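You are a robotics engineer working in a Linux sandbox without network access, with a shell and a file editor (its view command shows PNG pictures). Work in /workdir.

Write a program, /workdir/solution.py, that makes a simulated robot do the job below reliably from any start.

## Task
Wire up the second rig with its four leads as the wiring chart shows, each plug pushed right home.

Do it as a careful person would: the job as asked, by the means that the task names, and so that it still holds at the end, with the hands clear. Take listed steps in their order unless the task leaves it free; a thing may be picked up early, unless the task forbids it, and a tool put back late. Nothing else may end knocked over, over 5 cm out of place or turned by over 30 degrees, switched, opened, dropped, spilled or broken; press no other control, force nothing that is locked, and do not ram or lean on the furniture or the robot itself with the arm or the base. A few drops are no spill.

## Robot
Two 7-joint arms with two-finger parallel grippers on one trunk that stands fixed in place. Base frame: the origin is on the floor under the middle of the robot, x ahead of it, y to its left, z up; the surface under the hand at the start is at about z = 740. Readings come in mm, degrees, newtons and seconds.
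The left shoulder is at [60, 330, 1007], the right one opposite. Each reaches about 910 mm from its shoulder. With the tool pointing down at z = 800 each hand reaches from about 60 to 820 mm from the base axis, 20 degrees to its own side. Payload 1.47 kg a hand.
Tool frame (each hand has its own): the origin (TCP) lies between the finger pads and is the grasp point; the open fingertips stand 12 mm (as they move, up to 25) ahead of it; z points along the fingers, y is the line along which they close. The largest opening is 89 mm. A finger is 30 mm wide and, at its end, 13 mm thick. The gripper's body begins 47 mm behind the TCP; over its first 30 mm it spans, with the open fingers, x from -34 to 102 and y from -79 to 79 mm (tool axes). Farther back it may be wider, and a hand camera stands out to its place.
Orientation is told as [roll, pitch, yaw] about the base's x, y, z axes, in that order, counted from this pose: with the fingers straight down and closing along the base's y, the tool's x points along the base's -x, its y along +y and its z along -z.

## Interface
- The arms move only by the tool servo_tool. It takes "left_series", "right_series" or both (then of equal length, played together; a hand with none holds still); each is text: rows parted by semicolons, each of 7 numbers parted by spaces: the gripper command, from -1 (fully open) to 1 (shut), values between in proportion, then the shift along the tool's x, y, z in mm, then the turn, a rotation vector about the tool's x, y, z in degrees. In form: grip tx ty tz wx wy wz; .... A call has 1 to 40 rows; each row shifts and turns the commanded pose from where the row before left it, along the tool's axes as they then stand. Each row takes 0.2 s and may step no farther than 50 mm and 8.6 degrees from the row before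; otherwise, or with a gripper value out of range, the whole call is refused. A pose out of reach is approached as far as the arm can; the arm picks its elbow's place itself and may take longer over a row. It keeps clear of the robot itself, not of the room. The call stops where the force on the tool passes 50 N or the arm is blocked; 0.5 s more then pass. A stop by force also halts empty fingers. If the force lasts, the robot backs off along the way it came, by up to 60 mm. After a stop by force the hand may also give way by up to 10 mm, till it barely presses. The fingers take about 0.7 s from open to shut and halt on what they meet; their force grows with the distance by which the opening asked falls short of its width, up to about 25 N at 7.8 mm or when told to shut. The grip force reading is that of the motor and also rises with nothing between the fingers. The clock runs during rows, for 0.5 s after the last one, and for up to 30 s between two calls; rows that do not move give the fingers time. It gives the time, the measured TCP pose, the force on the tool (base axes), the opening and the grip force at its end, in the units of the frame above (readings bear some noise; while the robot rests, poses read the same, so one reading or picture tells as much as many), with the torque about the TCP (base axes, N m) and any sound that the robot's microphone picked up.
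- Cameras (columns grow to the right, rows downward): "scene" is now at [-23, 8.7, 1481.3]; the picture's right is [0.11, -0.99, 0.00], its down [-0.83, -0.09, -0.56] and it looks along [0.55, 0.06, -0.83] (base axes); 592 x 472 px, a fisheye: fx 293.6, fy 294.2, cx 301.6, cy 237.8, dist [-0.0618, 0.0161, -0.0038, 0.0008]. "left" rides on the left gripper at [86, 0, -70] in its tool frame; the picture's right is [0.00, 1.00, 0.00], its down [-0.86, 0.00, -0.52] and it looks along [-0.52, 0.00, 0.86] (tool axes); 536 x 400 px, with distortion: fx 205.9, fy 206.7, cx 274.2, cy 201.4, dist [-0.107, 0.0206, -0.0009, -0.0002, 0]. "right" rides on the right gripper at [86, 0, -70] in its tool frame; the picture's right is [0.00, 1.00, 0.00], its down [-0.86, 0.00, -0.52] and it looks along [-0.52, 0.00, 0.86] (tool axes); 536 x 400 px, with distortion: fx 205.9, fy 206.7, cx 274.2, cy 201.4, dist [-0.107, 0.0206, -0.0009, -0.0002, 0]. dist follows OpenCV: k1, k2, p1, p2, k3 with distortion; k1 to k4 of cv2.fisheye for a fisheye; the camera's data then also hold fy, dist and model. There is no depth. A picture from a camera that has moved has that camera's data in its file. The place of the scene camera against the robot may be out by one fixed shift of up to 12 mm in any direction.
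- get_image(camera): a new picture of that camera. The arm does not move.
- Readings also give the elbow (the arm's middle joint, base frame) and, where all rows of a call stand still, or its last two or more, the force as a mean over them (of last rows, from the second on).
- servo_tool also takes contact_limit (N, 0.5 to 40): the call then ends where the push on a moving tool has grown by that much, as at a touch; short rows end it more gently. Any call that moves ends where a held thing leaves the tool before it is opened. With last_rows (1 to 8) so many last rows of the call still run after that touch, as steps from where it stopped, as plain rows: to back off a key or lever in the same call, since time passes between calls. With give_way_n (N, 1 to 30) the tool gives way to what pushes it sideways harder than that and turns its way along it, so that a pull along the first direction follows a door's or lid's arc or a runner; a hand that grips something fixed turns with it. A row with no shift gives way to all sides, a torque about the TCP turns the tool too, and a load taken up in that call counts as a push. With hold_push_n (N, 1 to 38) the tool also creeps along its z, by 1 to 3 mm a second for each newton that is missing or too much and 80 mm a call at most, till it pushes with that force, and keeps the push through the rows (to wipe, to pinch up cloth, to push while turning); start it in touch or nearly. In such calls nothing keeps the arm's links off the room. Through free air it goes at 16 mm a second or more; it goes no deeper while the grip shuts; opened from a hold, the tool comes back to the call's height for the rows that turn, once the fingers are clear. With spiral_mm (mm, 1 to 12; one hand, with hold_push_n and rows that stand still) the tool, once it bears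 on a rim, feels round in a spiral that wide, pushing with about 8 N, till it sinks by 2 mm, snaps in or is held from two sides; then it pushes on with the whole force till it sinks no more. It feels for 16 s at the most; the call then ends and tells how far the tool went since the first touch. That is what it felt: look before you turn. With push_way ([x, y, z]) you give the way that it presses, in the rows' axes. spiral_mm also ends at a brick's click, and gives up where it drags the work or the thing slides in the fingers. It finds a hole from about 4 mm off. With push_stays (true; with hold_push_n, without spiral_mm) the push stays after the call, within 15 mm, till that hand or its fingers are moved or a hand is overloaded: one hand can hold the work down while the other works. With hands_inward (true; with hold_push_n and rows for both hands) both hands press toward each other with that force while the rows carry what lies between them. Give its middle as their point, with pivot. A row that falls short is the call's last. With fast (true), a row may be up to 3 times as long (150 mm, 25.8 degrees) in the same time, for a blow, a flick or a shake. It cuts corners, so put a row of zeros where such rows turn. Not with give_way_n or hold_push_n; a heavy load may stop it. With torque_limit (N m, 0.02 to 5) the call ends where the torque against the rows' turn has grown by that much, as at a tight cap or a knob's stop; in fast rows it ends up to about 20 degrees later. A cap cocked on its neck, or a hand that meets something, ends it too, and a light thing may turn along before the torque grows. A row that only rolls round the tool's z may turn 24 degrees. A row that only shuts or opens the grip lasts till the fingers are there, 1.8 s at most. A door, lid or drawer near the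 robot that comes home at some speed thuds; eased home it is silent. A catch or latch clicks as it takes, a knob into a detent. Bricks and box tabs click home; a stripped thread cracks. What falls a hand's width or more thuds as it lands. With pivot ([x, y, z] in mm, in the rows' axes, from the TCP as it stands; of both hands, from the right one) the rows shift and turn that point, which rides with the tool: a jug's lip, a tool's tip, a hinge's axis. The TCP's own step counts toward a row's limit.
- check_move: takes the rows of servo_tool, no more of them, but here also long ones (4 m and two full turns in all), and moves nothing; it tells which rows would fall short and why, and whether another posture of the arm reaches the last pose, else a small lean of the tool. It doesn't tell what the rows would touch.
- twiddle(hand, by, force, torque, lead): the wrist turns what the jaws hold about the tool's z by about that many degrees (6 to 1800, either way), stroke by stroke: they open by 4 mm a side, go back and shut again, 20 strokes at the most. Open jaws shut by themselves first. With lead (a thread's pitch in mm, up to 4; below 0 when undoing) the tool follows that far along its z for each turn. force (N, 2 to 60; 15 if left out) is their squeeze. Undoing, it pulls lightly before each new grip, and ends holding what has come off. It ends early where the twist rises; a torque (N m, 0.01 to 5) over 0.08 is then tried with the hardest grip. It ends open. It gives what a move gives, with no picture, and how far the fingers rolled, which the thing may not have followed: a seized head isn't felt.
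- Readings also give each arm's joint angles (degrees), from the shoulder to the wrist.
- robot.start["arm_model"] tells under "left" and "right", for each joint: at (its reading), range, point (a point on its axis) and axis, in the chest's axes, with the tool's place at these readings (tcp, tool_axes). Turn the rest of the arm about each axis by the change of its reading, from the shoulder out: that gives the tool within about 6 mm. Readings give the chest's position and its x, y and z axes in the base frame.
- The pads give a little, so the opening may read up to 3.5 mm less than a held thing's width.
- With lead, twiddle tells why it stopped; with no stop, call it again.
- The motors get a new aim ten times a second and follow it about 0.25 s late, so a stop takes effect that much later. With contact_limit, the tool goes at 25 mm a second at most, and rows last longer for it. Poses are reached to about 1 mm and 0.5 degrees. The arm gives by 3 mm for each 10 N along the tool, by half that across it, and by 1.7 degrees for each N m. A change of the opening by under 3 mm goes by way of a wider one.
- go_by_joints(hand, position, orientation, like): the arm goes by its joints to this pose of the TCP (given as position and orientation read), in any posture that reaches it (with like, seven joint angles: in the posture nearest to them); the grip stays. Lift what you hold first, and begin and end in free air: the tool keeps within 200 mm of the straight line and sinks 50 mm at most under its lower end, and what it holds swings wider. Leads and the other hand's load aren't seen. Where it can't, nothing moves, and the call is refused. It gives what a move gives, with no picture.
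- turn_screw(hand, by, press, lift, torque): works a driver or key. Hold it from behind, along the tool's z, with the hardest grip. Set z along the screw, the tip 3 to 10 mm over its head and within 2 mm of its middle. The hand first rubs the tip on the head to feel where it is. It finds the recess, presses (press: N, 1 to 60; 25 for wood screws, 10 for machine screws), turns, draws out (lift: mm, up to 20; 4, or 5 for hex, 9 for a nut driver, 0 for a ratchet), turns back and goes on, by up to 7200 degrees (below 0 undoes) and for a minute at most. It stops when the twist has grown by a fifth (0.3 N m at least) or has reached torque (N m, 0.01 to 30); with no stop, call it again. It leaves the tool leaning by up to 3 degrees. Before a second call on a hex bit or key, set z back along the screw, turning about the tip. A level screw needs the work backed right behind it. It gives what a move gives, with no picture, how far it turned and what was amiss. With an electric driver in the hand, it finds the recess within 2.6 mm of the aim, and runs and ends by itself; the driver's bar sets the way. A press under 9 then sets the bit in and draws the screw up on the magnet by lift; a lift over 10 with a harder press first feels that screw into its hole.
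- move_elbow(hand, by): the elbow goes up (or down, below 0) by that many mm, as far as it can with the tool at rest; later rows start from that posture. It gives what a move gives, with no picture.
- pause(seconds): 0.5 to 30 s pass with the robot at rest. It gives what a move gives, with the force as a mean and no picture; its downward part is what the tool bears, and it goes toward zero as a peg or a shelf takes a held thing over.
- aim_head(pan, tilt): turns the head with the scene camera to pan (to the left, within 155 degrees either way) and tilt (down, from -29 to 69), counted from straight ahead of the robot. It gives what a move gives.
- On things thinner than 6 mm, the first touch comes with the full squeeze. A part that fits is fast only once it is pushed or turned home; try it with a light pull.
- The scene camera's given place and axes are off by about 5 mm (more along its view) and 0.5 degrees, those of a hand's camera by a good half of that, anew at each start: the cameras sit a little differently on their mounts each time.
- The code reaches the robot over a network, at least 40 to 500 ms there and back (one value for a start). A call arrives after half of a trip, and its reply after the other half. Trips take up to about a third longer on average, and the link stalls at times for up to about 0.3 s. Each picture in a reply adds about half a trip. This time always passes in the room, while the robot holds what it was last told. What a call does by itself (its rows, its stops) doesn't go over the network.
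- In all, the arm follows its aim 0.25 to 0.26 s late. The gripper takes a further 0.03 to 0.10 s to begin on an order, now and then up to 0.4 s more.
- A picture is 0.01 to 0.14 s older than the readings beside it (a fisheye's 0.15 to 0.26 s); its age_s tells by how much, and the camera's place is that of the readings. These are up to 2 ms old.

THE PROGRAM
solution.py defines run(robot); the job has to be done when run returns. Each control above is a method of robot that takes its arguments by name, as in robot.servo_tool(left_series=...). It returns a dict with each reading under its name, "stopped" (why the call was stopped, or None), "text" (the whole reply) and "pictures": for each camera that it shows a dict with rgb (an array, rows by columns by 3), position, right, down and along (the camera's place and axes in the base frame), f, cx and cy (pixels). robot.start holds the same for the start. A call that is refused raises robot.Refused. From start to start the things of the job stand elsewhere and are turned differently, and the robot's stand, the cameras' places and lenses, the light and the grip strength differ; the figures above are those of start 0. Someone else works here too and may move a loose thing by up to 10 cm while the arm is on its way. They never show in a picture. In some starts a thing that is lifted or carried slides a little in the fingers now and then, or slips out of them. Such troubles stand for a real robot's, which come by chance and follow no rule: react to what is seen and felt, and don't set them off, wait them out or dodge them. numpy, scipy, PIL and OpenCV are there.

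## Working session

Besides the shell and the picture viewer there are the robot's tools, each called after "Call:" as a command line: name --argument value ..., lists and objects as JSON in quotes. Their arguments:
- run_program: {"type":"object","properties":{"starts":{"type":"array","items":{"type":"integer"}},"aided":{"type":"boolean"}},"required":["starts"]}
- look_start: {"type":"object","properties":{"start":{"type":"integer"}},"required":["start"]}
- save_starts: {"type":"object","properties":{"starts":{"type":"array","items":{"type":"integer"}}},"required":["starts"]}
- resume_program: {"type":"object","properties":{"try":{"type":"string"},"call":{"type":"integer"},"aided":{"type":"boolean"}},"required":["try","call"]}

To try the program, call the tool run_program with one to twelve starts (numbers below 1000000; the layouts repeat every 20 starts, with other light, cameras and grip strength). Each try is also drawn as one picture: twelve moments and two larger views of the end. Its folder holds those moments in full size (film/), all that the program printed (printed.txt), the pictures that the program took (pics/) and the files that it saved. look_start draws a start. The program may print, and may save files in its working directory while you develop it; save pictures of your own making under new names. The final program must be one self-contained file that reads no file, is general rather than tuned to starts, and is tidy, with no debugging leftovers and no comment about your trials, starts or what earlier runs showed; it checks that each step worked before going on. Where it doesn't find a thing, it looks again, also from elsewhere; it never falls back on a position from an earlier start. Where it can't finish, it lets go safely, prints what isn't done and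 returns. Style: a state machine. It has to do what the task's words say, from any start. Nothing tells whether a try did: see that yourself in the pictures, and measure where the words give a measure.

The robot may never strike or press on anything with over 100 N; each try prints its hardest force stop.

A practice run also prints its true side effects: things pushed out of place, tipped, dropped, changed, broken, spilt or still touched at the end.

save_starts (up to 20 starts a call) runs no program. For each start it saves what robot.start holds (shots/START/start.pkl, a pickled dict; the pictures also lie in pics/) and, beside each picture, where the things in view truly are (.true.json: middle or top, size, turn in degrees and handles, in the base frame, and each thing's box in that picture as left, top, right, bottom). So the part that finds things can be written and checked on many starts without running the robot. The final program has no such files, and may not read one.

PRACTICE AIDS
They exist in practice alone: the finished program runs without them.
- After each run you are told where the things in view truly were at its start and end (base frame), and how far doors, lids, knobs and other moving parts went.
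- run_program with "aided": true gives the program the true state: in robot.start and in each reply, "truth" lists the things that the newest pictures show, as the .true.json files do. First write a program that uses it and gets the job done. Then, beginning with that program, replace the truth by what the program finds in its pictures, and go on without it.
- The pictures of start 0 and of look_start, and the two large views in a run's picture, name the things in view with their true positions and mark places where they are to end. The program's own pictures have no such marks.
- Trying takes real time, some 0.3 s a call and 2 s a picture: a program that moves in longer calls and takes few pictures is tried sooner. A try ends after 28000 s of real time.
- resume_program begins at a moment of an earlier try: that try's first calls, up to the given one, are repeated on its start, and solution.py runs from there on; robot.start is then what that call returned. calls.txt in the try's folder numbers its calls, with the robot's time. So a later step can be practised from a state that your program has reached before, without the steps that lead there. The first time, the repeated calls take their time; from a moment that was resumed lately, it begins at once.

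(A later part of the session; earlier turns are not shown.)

Call:
run_program --starts '[200,201,202,203,204,205,206,207,208,209]'

```text
start 200: the program ran to its end; ended at 753 s after 390 calls; force stops 0; side effects: none; picture: runs/026_start200/film.png
truly, at the start (base frame, mm): red lead middle [373.0, 129.0, 743.0]; red plug middle [485.0, 136.0, 746.0], turned -102.0 degrees; red plug middle [473.0, 77.0, 746.0], turned -102.0 degrees; blue lead middle [382.0, 228.0, 742.0]; blue plug middle [494.0, 239.0, 745.0], turned -100.0 degrees; blue plug middle [483.0, 180.0, 745.0], turned -100.0 degrees; yellow lead middle [428.0, -238.0, 743.0]; yellow plug middle [505.0, -155.0, 746.0], turned -58.0 degrees; yellow plug middle [537.0, -206.0, 746.0], turned -58.0 degrees; white lead middle [350.0, -3.0, 742.0]; white plug middle [461.0, 11.0, 745.0], turned -98.0 degrees; white plug middle [452.0, -48.0, 745.0], turned -98.0 degrees; wiring chart middle [761.0, 84.0, 864.0], turned -92.0 degrees; camera carton middle [445.0, 480.0, 748.0], turned -90.0 degrees; servo carton middle [365.0, 480.0, 750.0], turned -93.0 degrees; bearing carton middle [525.0, 480.0, 748.0], turned -86.0 degrees
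truly, at the end (base frame, mm): red lead middle [452.0, 248.0, 752.0]; red plug middle [559.0, 290.0, 766.0], turned -90.0 degrees; red plug middle [559.0, 211.0, 766.0], turned -90.0 degrees; blue lead middle [452.0, 114.0, 752.0]; blue plug middle [558.0, 155.0, 765.0], turned -90.0 degrees; blue plug middle [558.0, 81.0, 766.0], turned -90.0 degrees; yellow lead middle [460.0, -100.0, 753.0]; yellow plug middle [561.0, -15.0, 766.0], turned -90.0 degrees; yellow plug middle [561.0, -147.0, 766.0], turned -90.0 degrees; white lead middle [460.0, -139.0, 754.0]; white plug middle [559.0, -63.0, 766.0], turned -90.0 degrees; white plug middle [559.0, -238.0, 766.0], turned -90.0 degrees; servo carton middle [365.0, 480.0, 750.0], turned -93.0 degrees; camera carton middle [445.0, 480.0, 748.0], turned -90.0 degrees; thick disc middle [402.0, -482.0, 746.0], turned -30.0 degrees; bearing carton middle [525.0, 480.0, 748.0], turned -86.0 degrees
truly, parts that move: brown mailer right inner wall turns from 90 (shut) to 0 (open) degrees: -0 at the start, -0 to -0 on the way, -0 at the end
All four leads are plugged in.

start 201: the program ran to its end; ended at 902 s after 465 calls; force stops 0; side effects: none; picture: runs/026_start201/film.png
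truly, at the start (base frame, mm): red lead middle [317.0, 158.0, 743.0]; red plug middle [427.0, 175.0, 746.0], turned -96.0 degrees; red plug middle [421.0, 116.0, 746.0], turned -96.0 degrees; blue lead middle [423.0, 269.0, 742.0]; blue plug middle [530.0, 302.0, 745.0], turned -88.0 degrees; blue plug middle [532.0, 242.0, 745.0], turned -88.0 degrees; yellow lead middle [364.0, -61.0, 743.0]; yellow plug middle [477.0, -78.0, 746.0], turned -114.0 degrees; yellow plug middle [453.0, -133.0, 746.0], turned -114.0 degrees; white lead middle [420.0, 84.0, 743.0]; white plug middle [523.0, 46.0, 745.0], turned -125.0 degrees; white plug middle [489.0, -3.0, 745.0], turned -125.0 degrees; thick disc middle [402.0, -432.0, 746.0], turned -30.0 degrees; thick disc middle [492.0, -432.0, 746.0], turned -70.0 degrees; glued block middle [587.0, -460.0, 759.0], turned -86.0 degrees; servo carton middle [365.0, 530.0, 750.0], turned -93.0 degrees
truly, at the end (base frame, mm): red lead middle [492.0, 335.0, 750.0]; red plug middle [559.0, 340.0, 766.0], turned -90.0 degrees; red plug middle [559.0, 261.0, 766.0], turned -90.0 degrees; blue lead middle [495.0, 231.0, 757.0]; blue plug middle [558.0, 205.0, 766.0], turned -90.0 degrees; blue plug middle [559.0, 131.0, 766.0], turned -90.0 degrees; yellow lead middle [456.0, -43.0, 752.0]; yellow plug middle [561.0, 35.0, 766.0], turned -90.0 degrees; yellow plug middle [561.0, -97.0, 766.0], turned -90.0 degrees; white lead middle [465.0, -76.0, 753.0]; white plug middle [559.0, -13.0, 766.0], turned -90.0 degrees; white plug middle [558.0, -188.0, 766.0], turned -91.0 degrees; servo carton middle [365.0, 530.0, 750.0], turned -93.0 degrees; camera carton middle [445.0, 530.0, 748.0], turned -90.0 degrees; thick disc middle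 [402.0, -432.0, 746.0], turned -30.0 degrees; bearing carton middle [525.0, 530.0, 748.0], turned -86.0 degrees
truly, parts that move: brown mailer right inner wall turns from 90 (shut) to 0 (open) degrees: -0 at the start, -0 to -0 on the way, -0 at the end
Setback: a move was stopped: stopped in row 10 (right hand): the force on the tool changed by as much as was asked; the commanded pose now lies on the row's line, as far along as the tool got.
All four leads are plugged in.

start 202: the program ran to its end; ended at 626 s after 309 calls; force stops 0; side effects: none; picture: runs/026_start202/film.png
truly, at the start (base frame, mm): red lead middle [460.0, 36.0, 743.0]; red plug middle [552.0, 101.0, 746.0], turned -71.0 degrees; red plug middle [572.0, 44.0, 746.0], turned -71.0 degrees; blue lead middle [388.0, 150.0, 742.0]; blue plug middle [483.0, 208.0, 745.0], turned -74.0 degrees; blue plug middle [500.0, 151.0, 745.0], turned -74.0 degrees; yellow lead middle [483.0, -225.0, 743.0]; yellow plug middle [563.0, -144.0, 746.0], turned -60.0 degrees; yellow plug middle [593.0, -196.0, 746.0], turned -60.0 degrees; white lead middle [438.0, -90.0, 742.0]; white plug middle [523.0, -17.0, 745.0], turned -65.0 degrees; white plug middle [549.0, -72.0, 745.0], turned -65.0 degrees; thick disc middle [502.0, -482.0, 746.0], turned -30.0 degrees
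truly, at the end (base frame, mm): red lead middle [552.0, 253.0, 753.0]; red plug middle [659.0, 290.0, 766.0], turned -90.0 degrees; red plug middle [659.0, 211.0, 766.0], turned -90.0 degrees; blue lead middle [552.0, 115.0, 753.0]; blue plug middle [658.0, 155.0, 766.0], turned -90.0 degrees; blue plug middle [658.0, 81.0, 766.0], turned -90.0 degrees; yellow lead middle [566.0, -114.0, 753.0]; yellow plug middle [661.0, -15.0, 766.0], turned -90.0 degrees; yellow plug middle [661.0, -147.0, 766.0], turned -90.0 degrees; white lead middle [560.0, -142.0, 754.0]; white plug middle [659.0, -62.0, 766.0], turned -90.0 degrees; white plug middle [659.0, -237.0, 766.0], turned -90.0 degrees; servo carton middle [465.0, 480.0, 750.0], turned -93.0 degrees; camera carton middle [545.0, 480.0, 748.0], turned -90.0 degrees; thick disc middle [502.0, -482.0, 746.0], turned -30.0 degrees; bearing carton middle [625.0, 480.0, 748.0], turned -86.0 degrees
truly, parts that move: brown mailer right inner wall turns from 90 (shut) to 0 (open) degrees: -0 at the start, -0 to -0 on the way, -0 at the end; brown mailer right wall top turns from 90 (shut) to 0 (open) degrees: -0 at the start, -0 to -0 on the way, -0 at the end
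All four leads are plugged in.

start 203: the program ran to its end; ended at 717 s after 361 calls; force stops 0; side effects: none; picture: runs/026_start203/film.png
truly, at the start (base frame, mm): red lead middle [397.0, 66.0, 743.0]; red plug middle [502.0, 103.0, 746.0], turned -86.0 degrees; red plug middle [507.0, 44.0, 746.0], turned -86.0 degrees; blue lead middle [369.0, 200.0, 742.0]; blue plug middle [475.0, 235.0, 745.0], turned -88.0 degrees; blue plug middle [478.0, 175.0, 745.0], turned -88.0 degrees; yellow lead middle [407.0, -221.0, 743.0]; yellow plug middle [501.0, -157.0, 746.0], turned -71.0 degrees; yellow plug middle [521.0, -214.0, 746.0], turned -71.0 degrees; white lead middle [371.0, -128.0, 742.0]; white plug middle [446.0, -45.0, 745.0], turned -58.0 degrees; white plug middle [478.0, -96.0, 745.0], turned -58.0 degrees; wiring chart middle [748.0, 106.0, 864.0], turned -90.0 degrees; camera carton middle [445.0, 430.0, 748.0], turned -90.0 degrees; servo carton middle [365.0, 430.0, 750.0], turned -93.0 degrees; bearing carton middle [525.0, 430.0, 748.0], turned -86.0 degrees
truly, at the end (base frame, mm): red lead middle [453.0, 205.0, 752.0]; red plug middle [559.0, 240.0, 766.0], turned -90.0 degrees; red plug middle [559.0, 161.0, 766.0], turned -90.0 degrees; blue lead middle [452.0, 64.0, 753.0]; blue plug middle [558.0, 105.0, 766.0], turned -90.0 degrees; blue plug middle [558.0, 31.0, 766.0], turned -90.0 degrees; yellow lead middle [459.0, -148.0, 753.0]; yellow plug middle [561.0, -65.0, 766.0], turned -90.0 degrees; yellow plug middle [561.0, -197.0, 766.0], turned -90.0 degrees; white lead middle [461.0, -186.0, 755.0]; white plug middle [559.0, -112.0, 766.0], turned -90.0 degrees; white plug middle [559.0,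 -288.0, 766.0], turned -90.0 degrees; servo carton middle [365.0, 430.0, 750.0], turned -93.0 degrees; camera carton middle [445.0, 430.0, 748.0], turned -90.0 degrees; thick disc middle [402.0, -532.0, 746.0], turned -30.0 degrees; bearing carton middle [525.0, 430.0, 748.0], turned -86.0 degrees
truly, parts that move: brown mailer right inner wall turns from 90 (shut) to 0 (open) degrees: -0 at the start, -0 to -0 on the way, -0 at the end
All four leads are plugged in.

start 204: the program ran to its end; ended at 944 s after 464 calls; force stops 0; side effects: none; picture: runs/026_start204/film.png
truly, at the start (base frame, mm): red lead middle [398.0, 91.0, 743.0]; red plug middle [476.0, 171.0, 746.0], turned -60.0 degrees; red plug middle [506.0, 119.0, 746.0], turned -60.0 degrees; blue lead middle [407.0, 390.0, 742.0]; blue plug middle [517.0, 370.0, 745.0], turned -116.0 degrees; blue plug middle [490.0, 316.0, 745.0], turned -116.0 degrees; yellow lead middle [412.0, -205.0, 743.0]; yellow plug middle [486.0, -118.0, 746.0], turned -55.0 degrees; yellow plug middle [520.0, -167.0, 746.0], turned -55.0 degrees; white lead middle [348.0, -54.0, 742.0]; white plug middle [447.0, -4.0, 745.0], turned -79.0 degrees; white plug middle [459.0, -63.0, 745.0], turned -79.0 degrees; camera carton middle [445.0, 530.0, 748.0], turned -90.0 degrees; servo carton middle [365.0, 530.0, 750.0], turned -93.0 degrees; bearing carton middle [525.0, 530.0, 748.0], turned -86.0 degrees; wiring chart middle [746.0, 225.0, 864.0], turned -90.0 degrees
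truly, at the end (base frame, mm): red lead middle [495.0, 238.0, 759.0]; red plug middle [559.0, 340.0, 766.0], turned -90.0 degrees; red plug middle [559.0, 261.0, 766.0], turned -90.0 degrees; blue lead middle [465.0, 156.0, 753.0]; blue plug middle [558.0, 205.0, 766.0], turned -90.0 degrees; blue plug middle [558.0, 131.0, 766.0], turned -90.0 degrees; yellow lead middle [455.0, -33.0, 752.0]; yellow plug middle [561.0, 35.0, 766.0], turned -90.0 degrees; yellow plug middle [561.0, -97.0, 766.0], turned -90.0 degrees; white lead middle [459.0, -99.0, 754.0]; white plug middle [558.0, -13.0, 766.0], turned -90.0 degrees; white plug middle [559.0, -188.0, 766.0], turned -90.0 degrees; servo carton middle [365.0, 530.0, 750.0], turned -93.0 degrees; camera carton middle [445.0, 530.0, 748.0], turned -90.0 degrees; thick disc middle [402.0, -432.0, 746.0], turned -30.0 degrees; bearing carton middle [525.0, 530.0, 748.0], turned -86.0 degrees
truly, parts that move: brown mailer right inner wall turns from 90 (shut) to 0 (open) degrees: -0 at the start, -0 to -0 on the way, -0 at the end
Setback: a move was stopped: stopped in row 7 (right hand): the force on the tool changed by as much as was asked; the commanded pose now lies on the row's line, as far along as the tool got.
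Setback: a move was stopped: stopped in row 7 (right hand): the force on the tool changed by as much as was asked; the commanded pose now lies on the row's line, as far along as the tool got.
All four leads are plugged in.

start 205: the program ran to its end; ended at 704 s after 336 calls; force stops 0; side effects: none; picture: runs/026_start205/film.png
truly, at the start (base frame, mm): red lead middle [357.0, -47.0, 742.0]; red plug middle [469.0, -33.0, 746.0], turned -99.0 degrees; red plug middle [460.0, -92.0, 746.0], turned -99.0 degrees; blue lead middle [424.0, 142.0, 742.0]; blue plug middle [530.0, 179.0, 745.0], turned -86.0 degrees; blue plug middle [534.0, 119.0, 745.0], turned -86.0 degrees; yellow lead middle [457.0, -276.0, 743.0]; yellow plug middle [533.0, -192.0, 746.0], turned -57.0 degrees; yellow plug middle [566.0, -242.0, 746.0], turned -57.0 degrees; white lead middle [453.0, -58.0, 744.0]; white plug middle [564.0, -70.0, 745.0], turned -115.0 degrees; white plug middle [539.0, -124.0, 745.0], turned -115.0 degrees; servo carton middle [415.0, 430.0, 750.0], turned -93.0 degrees; camera carton middle [495.0, 430.0, 748.0], turned -90.0 degrees; bearing carton middle [575.0, 430.0, 748.0], turned -86.0 degrees
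truly, at the end (base frame, mm): red lead middle [506.0, 219.0, 753.0]; red plug middle [609.0, 240.0, 766.0], turned -90.0 degrees; red plug middle [609.0, 161.0, 766.0], turned -90.0 degrees; blue lead middle [502.0, 71.0, 753.0]; blue plug middle [608.0, 105.0, 766.0], turned -90.0 degrees; blue plug middle [608.0, 31.0, 766.0], turned -90.0 degrees; yellow lead middle [508.0, -148.0, 753.0]; yellow plug middle [611.0, -65.0, 766.0], turned -90.0 degrees; yellow plug middle [611.0, -197.0, 766.0], turned -90.0 degrees; white lead middle [512.0, -185.0, 754.0]; white plug middle [608.0, -113.0, 766.0], turned -90.0 degrees; white plug middle [609.0, -287.0, 766.0], turned -90.0 degrees; servo carton middle [415.0, 430.0, 750.0], turned -93.0 degrees; camera carton middle [495.0, 430.0, 748.0], turned -90.0 degrees; thick disc middle [452.0, -532.0, 746.0], turned -30.0 degrees; bearing carton middle [575.0, 430.0, 748.0], turned -86.0 degrees
truly, parts that move: brown mailer right inner wall turns from 90 (shut) to 0 (open) degrees: -0 at the start, -0 to -0 on the way, -0 at the end; brown mailer right wall top turns from 90 (shut) to 0 (open) degrees: -0 at the start, -0 to -0 on the way, -0 at the end
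All four leads are plugged in.

start 206: the program ran to its end; ended at 552 s after 297 calls; force stops 0; side effects: none; picture: runs/026_start206/film.png
truly, at the start (base frame, mm): red lead middle [395.0, 51.0, 743.0]; red plug middle [489.0, 112.0, 746.0], turned -73.0 degrees; red plug middle [507.0, 55.0, 746.0], turned -73.0 degrees; blue lead middle [396.0, 187.0, 742.0]; blue plug middle [482.0, 259.0, 745.0], turned -65.0 degrees; blue plug middle [507.0, 205.0, 745.0], turned -65.0 degrees; yellow lead middle [303.0, -149.0, 742.0]; yellow plug middle [406.0, -100.0, 746.0], turned -80.0 degrees; yellow plug middle [417.0, -159.0, 746.0], turned -80.0 degrees; white lead middle [375.0, -43.0, 742.0]; white plug middle [486.0, -30.0, 745.0], turned -99.0 degrees; white plug middle [477.0, -89.0, 745.0], turned -99.0 degrees; wiring chart middle [763.0, 97.0, 864.0], turned -90.0 degrees; camera carton middle [445.0, 430.0, 748.0], turned -90.0 degrees; servo carton middle [365.0, 430.0, 750.0], turned -93.0 degrees; bearing carton middle [525.0, 430.0, 748.0], turned -86.0 degrees
truly, at the end (base frame, mm): red lead middle [477.0, 149.0, 754.0]; red plug middle [559.0, 240.0, 766.0], turned -90.0 degrees; red plug middle [559.0, 161.0, 766.0], turned -90.0 degrees; blue lead middle [458.0, 95.0, 754.0]; blue plug middle [558.0, 105.0, 766.0], turned -90.0 degrees; blue plug middle [558.0, 31.0, 766.0], turned -90.0 degrees; yellow lead middle [455.0, -135.0, 752.0]; yellow plug middle [561.0, -65.0, 766.0], turned -90.0 degrees; yellow plug middle [561.0, -197.0, 766.0], turned -90.0 degrees; white lead middle [459.0, -199.0, 753.0]; white plug middle [559.0, -113.0, 766.0], turned -90.0 degrees; white plug middle [559.0, -288.0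, 766.0], turned -90.0 degrees; servo carton middle [365.0, 430.0, 750.0], turned -93.0 degrees; camera carton middle [445.0, 430.0, 748.0], turned -90.0 degrees; thick disc middle [402.0, -532.0, 746.0], turned -30.0 degrees; bearing carton middle [525.0, 430.0, 748.0], turned -86.0 degrees
truly, parts that move: brown mailer right inner wall turns from 90 (shut) to 0 (open) degrees: -0 at the start, -0 to -0 on the way, -0 at the end; brown mailer right wall top turns from 90 (shut) to 0 (open) degrees: -0 at the start, -0 to -0 on the way, -0 at the end
All four leads are plugged in.

start 207: the program ran to its end; ended at 884 s after 436 calls; force stops 0; side effects: none; picture: runs/026_start207/film.png
truly, at the start (base frame, mm): red lead middle [340.0, 6.0, 743.0]; red plug middle [445.0, 46.0, 746.0], turned -84.0 degrees; red plug middle [451.0, -14.0, 746.0], turned -84.0 degrees; blue lead middle [312.0, 119.0, 742.0]; blue plug middle [397.0, 191.0, 745.0], turned -65.0 degrees; blue plug middle [422.0, 137.0, 745.0], turned -65.0 degrees; yellow lead middle [373.0, -205.0, 743.0]; yellow plug middle [486.0, -198.0, 746.0], turned -101.0 degrees; yellow plug middle [475.0, -257.0, 746.0], turned -101.0 degrees; white lead middle [408.0, -94.0, 742.0]; white plug middle [517.0, -69.0, 745.0], turned -92.0 degrees; white plug middle [515.0, -129.0, 745.0], turned -92.0 degrees; thick disc middle [492.0, -532.0, 746.0], turned -70.0 degrees; thick disc middle [402.0, -532.0, 746.0], turned -30.0 degrees; camera carton middle [445.0, 430.0, 748.0], turned -90.0 degrees; servo carton middle [365.0, 430.0, 750.0], turned -93.0 degrees
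truly, at the end (base frame, mm): red lead middle [492.0, 253.0, 760.0]; red plug middle [559.0, 240.0, 766.0], turned 91.0 degrees; red plug middle [559.0, 161.0, 766.0], turned -90.0 degrees; blue lead middle [452.0, 61.0, 754.0]; blue plug middle [558.0, 105.0, 766.0], turned -90.0 degrees; blue plug middle [558.0, 31.0, 766.0], turned -89.0 degrees; yellow lead middle [457.0, -143.0, 752.0]; yellow plug middle [561.0, -65.0, 766.0], turned -90.0 degrees; yellow plug middle [561.0, -197.0, 766.0], turned -90.0 degrees; white lead middle [464.0, -181.0, 752.0]; white plug middle [559.0, -112.0, 766.0], turned -90.0 degrees; white plug middle [559.0, -288.0, 766.0], turned -90.0 degrees; servo carton middle [365.0, 430.0, 750.0], turned -93.0 degrees; camera carton middle [445.0, 430.0, 748.0], turned -90.0 degrees; thick disc middle [402.0, -532.0, 746.0], turned -30.0 degrees; thick disc middle [492.0, -532.0, 746.0], turned -70.0 degrees
truly, parts that move: brown mailer right inner wall turns from 90 (shut) to 0 (open) degrees: -0 at the start, -0 to -0 on the way, -0 at the end; brown mailer right wall top turns from 90 (shut) to 0 (open) degrees: -0 at the start, -0 to -0 on the way, -0 at the end
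Setback: a move was stopped: stopped in row 7 (left hand): the force on the tool changed by as much as was asked; the commanded pose now lies on the row's line, as far along as the tool got.
Setback: a move was stopped: stopped in row 19 (left hand): the force on the tool changed by as much as was asked; the commanded pose now lies on the row's line, as far along as the tool got.
All four leads are plugged in.

start 208: the program ran to its end; ended at 764 s after 353 calls; force stops 0; side effects: none; picture: runs/026_start208/film.png
truly, at the start (base frame, mm): red lead middle [443.0, 108.0, 743.0]; red plug middle [552.0, 81.0, 746.0], turned -119.0 degrees; red plug middle [522.0, 29.0, 746.0], turned -119.0 degrees; blue lead middle [358.0, 166.0, 743.0]; blue plug middle [468.0, 160.0, 745.0], turned -108.0 degrees; blue plug middle [452.0, 102.0, 745.0], turned -111.0 degrees; yellow lead middle [444.0, -281.0, 743.0]; yellow plug middle [556.0, -261.0, 746.0], turned -95.0 degrees; yellow plug middle [551.0, -321.0, 746.0], turned -95.0 degrees; white lead middle [382.0, -108.0, 742.0]; white plug middle [487.0, -71.0, 745.0], turned -86.0 degrees; white plug middle [492.0, -131.0, 745.0], turned -86.0 degrees; servo carton middle [415.0, 430.0, 750.0], turned -93.0 degrees; camera carton middle [495.0, 430.0, 748.0], turned -90.0 degrees; bearing carton middle [575.0, 430.0, 748.0], turned -86.0 degrees; wiring chart middle [807.0, 117.0, 864.0], turned -90.0 degrees
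truly, at the end (base frame, mm): red lead middle [514.0, 163.0, 753.0]; red plug middle [609.0, 240.0, 766.0], turned -90.0 degrees; red plug middle [609.0, 161.0, 766.0], turned -90.0 degrees; blue lead middle [517.0, 109.0, 752.0]; blue plug middle [608.0, 106.0, 766.0], turned -90.0 degrees; blue plug middle [608.0, 31.0, 766.0], turned -90.0 degrees; yellow lead middle [515.0, -162.0, 753.0]; yellow plug middle [611.0, -65.0, 766.0], turned -90.0 degrees; yellow plug middle [611.0, -197.0, 766.0], turned -90.0 degrees; white lead middle [510.0, -192.0, 754.0]; white plug middle [609.0, -113.0, 766.0], turned -90.0 degrees; white plug middle [609.0, -288.0, 766.0], turned -90.0 degrees; servo carton middle [415.0, 430.0, 750.0], turned -93.0 degrees; camera carton middle [495.0, 430.0, 748.0], turned -90.0 degrees; thick disc middle [452.0, -532.0, 746.0], turned -30.0 degrees; bearing carton middle [575.0, 430.0, 748.0], turned -86.0 degrees
truly, parts that move: brown mailer right inner wall turns from 90 (shut) to 0 (open) degrees: -0 at the start, -0 to -0 on the way, -0 at the end
All four leads are plugged in.

start 209: the program ran to its end; ended at 678 s after 311 calls; force stops 0; side effects: none; picture: runs/026_start209/film.png
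truly, at the start (base frame, mm): red lead middle [343.0, 66.0, 743.0]; red plug middle [439.0, 124.0, 746.0], turned -74.0 degrees; red plug middle [455.0, 66.0, 746.0], turned -74.0 degrees; blue lead middle [286.0, 207.0, 742.0]; blue plug middle [384.0, 260.0, 745.0], turned -77.0 degrees; blue plug middle [398.0, 202.0, 745.0], turned -77.0 degrees; yellow lead middle [353.0, -128.0, 743.0]; yellow plug middle [466.0, -113.0, 746.0], turned -93.0 degrees; yellow plug middle [458.0, -172.0, 746.0], turned -100.0 degrees; white lead middle [367.0, -70.0, 743.0]; white plug middle [458.0, -6.0, 745.0], turned -71.0 degrees; white plug middle [480.0, -62.0, 745.0], turned -74.0 degrees; camera carton middle [445.0, 530.0, 748.0], turned -90.0 degrees; bearing carton middle [525.0, 530.0, 748.0], turned -86.0 degrees; servo carton middle [365.0, 530.0, 750.0], turned -93.0 degrees; wiring chart middle [747.0, 203.0, 864.0], turned -91.0 degrees
truly, at the end (base frame, mm): red lead middle [452.0, 304.0, 752.0]; red plug middle [559.0, 340.0, 766.0], turned -90.0 degrees; red plug middle [559.0, 261.0, 766.0], turned -90.0 degrees; blue lead middle [452.0, 165.0, 753.0]; blue plug middle [558.0, 205.0, 766.0], turned -90.0 degrees; blue plug middle [558.0, 131.0, 766.0], turned -90.0 degrees; yellow lead middle [455.0, -29.0, 753.0]; yellow plug middle [561.0, 35.0, 766.0], turned -90.0 degrees; yellow plug middle [561.0, -97.0, 766.0], turned -90.0 degrees; white lead middle [459.0, -101.0, 753.0]; white plug middle [559.0, -13.0, 766.0], turned -90.0 degrees; white plug middle [558.0, -188.0, 766.0], turned -90.0 degrees; servo carton middle [365.0, 530.0, 750.0], turned -93.0 degrees; camera carton middle [445.0, 530.0, 748.0], turned -90.0 degrees; thick disc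 middle [402.0, -432.0, 746.0], turned -30.0 degrees; bearing carton middle [525.0, 530.0, 748.0], turned -86.0 degrees
truly, parts that move: brown mailer right inner wall turns from 90 (shut) to 0 (open) degrees: -0 at the start, -0 to -0 on the way, -0 at the end; brown mailer right lid wing turns from 90 (shut) to 0 (open) degrees: 0 at the start, 0 to 0 on the way, 0 at the end
All four leads are plugged in.
```

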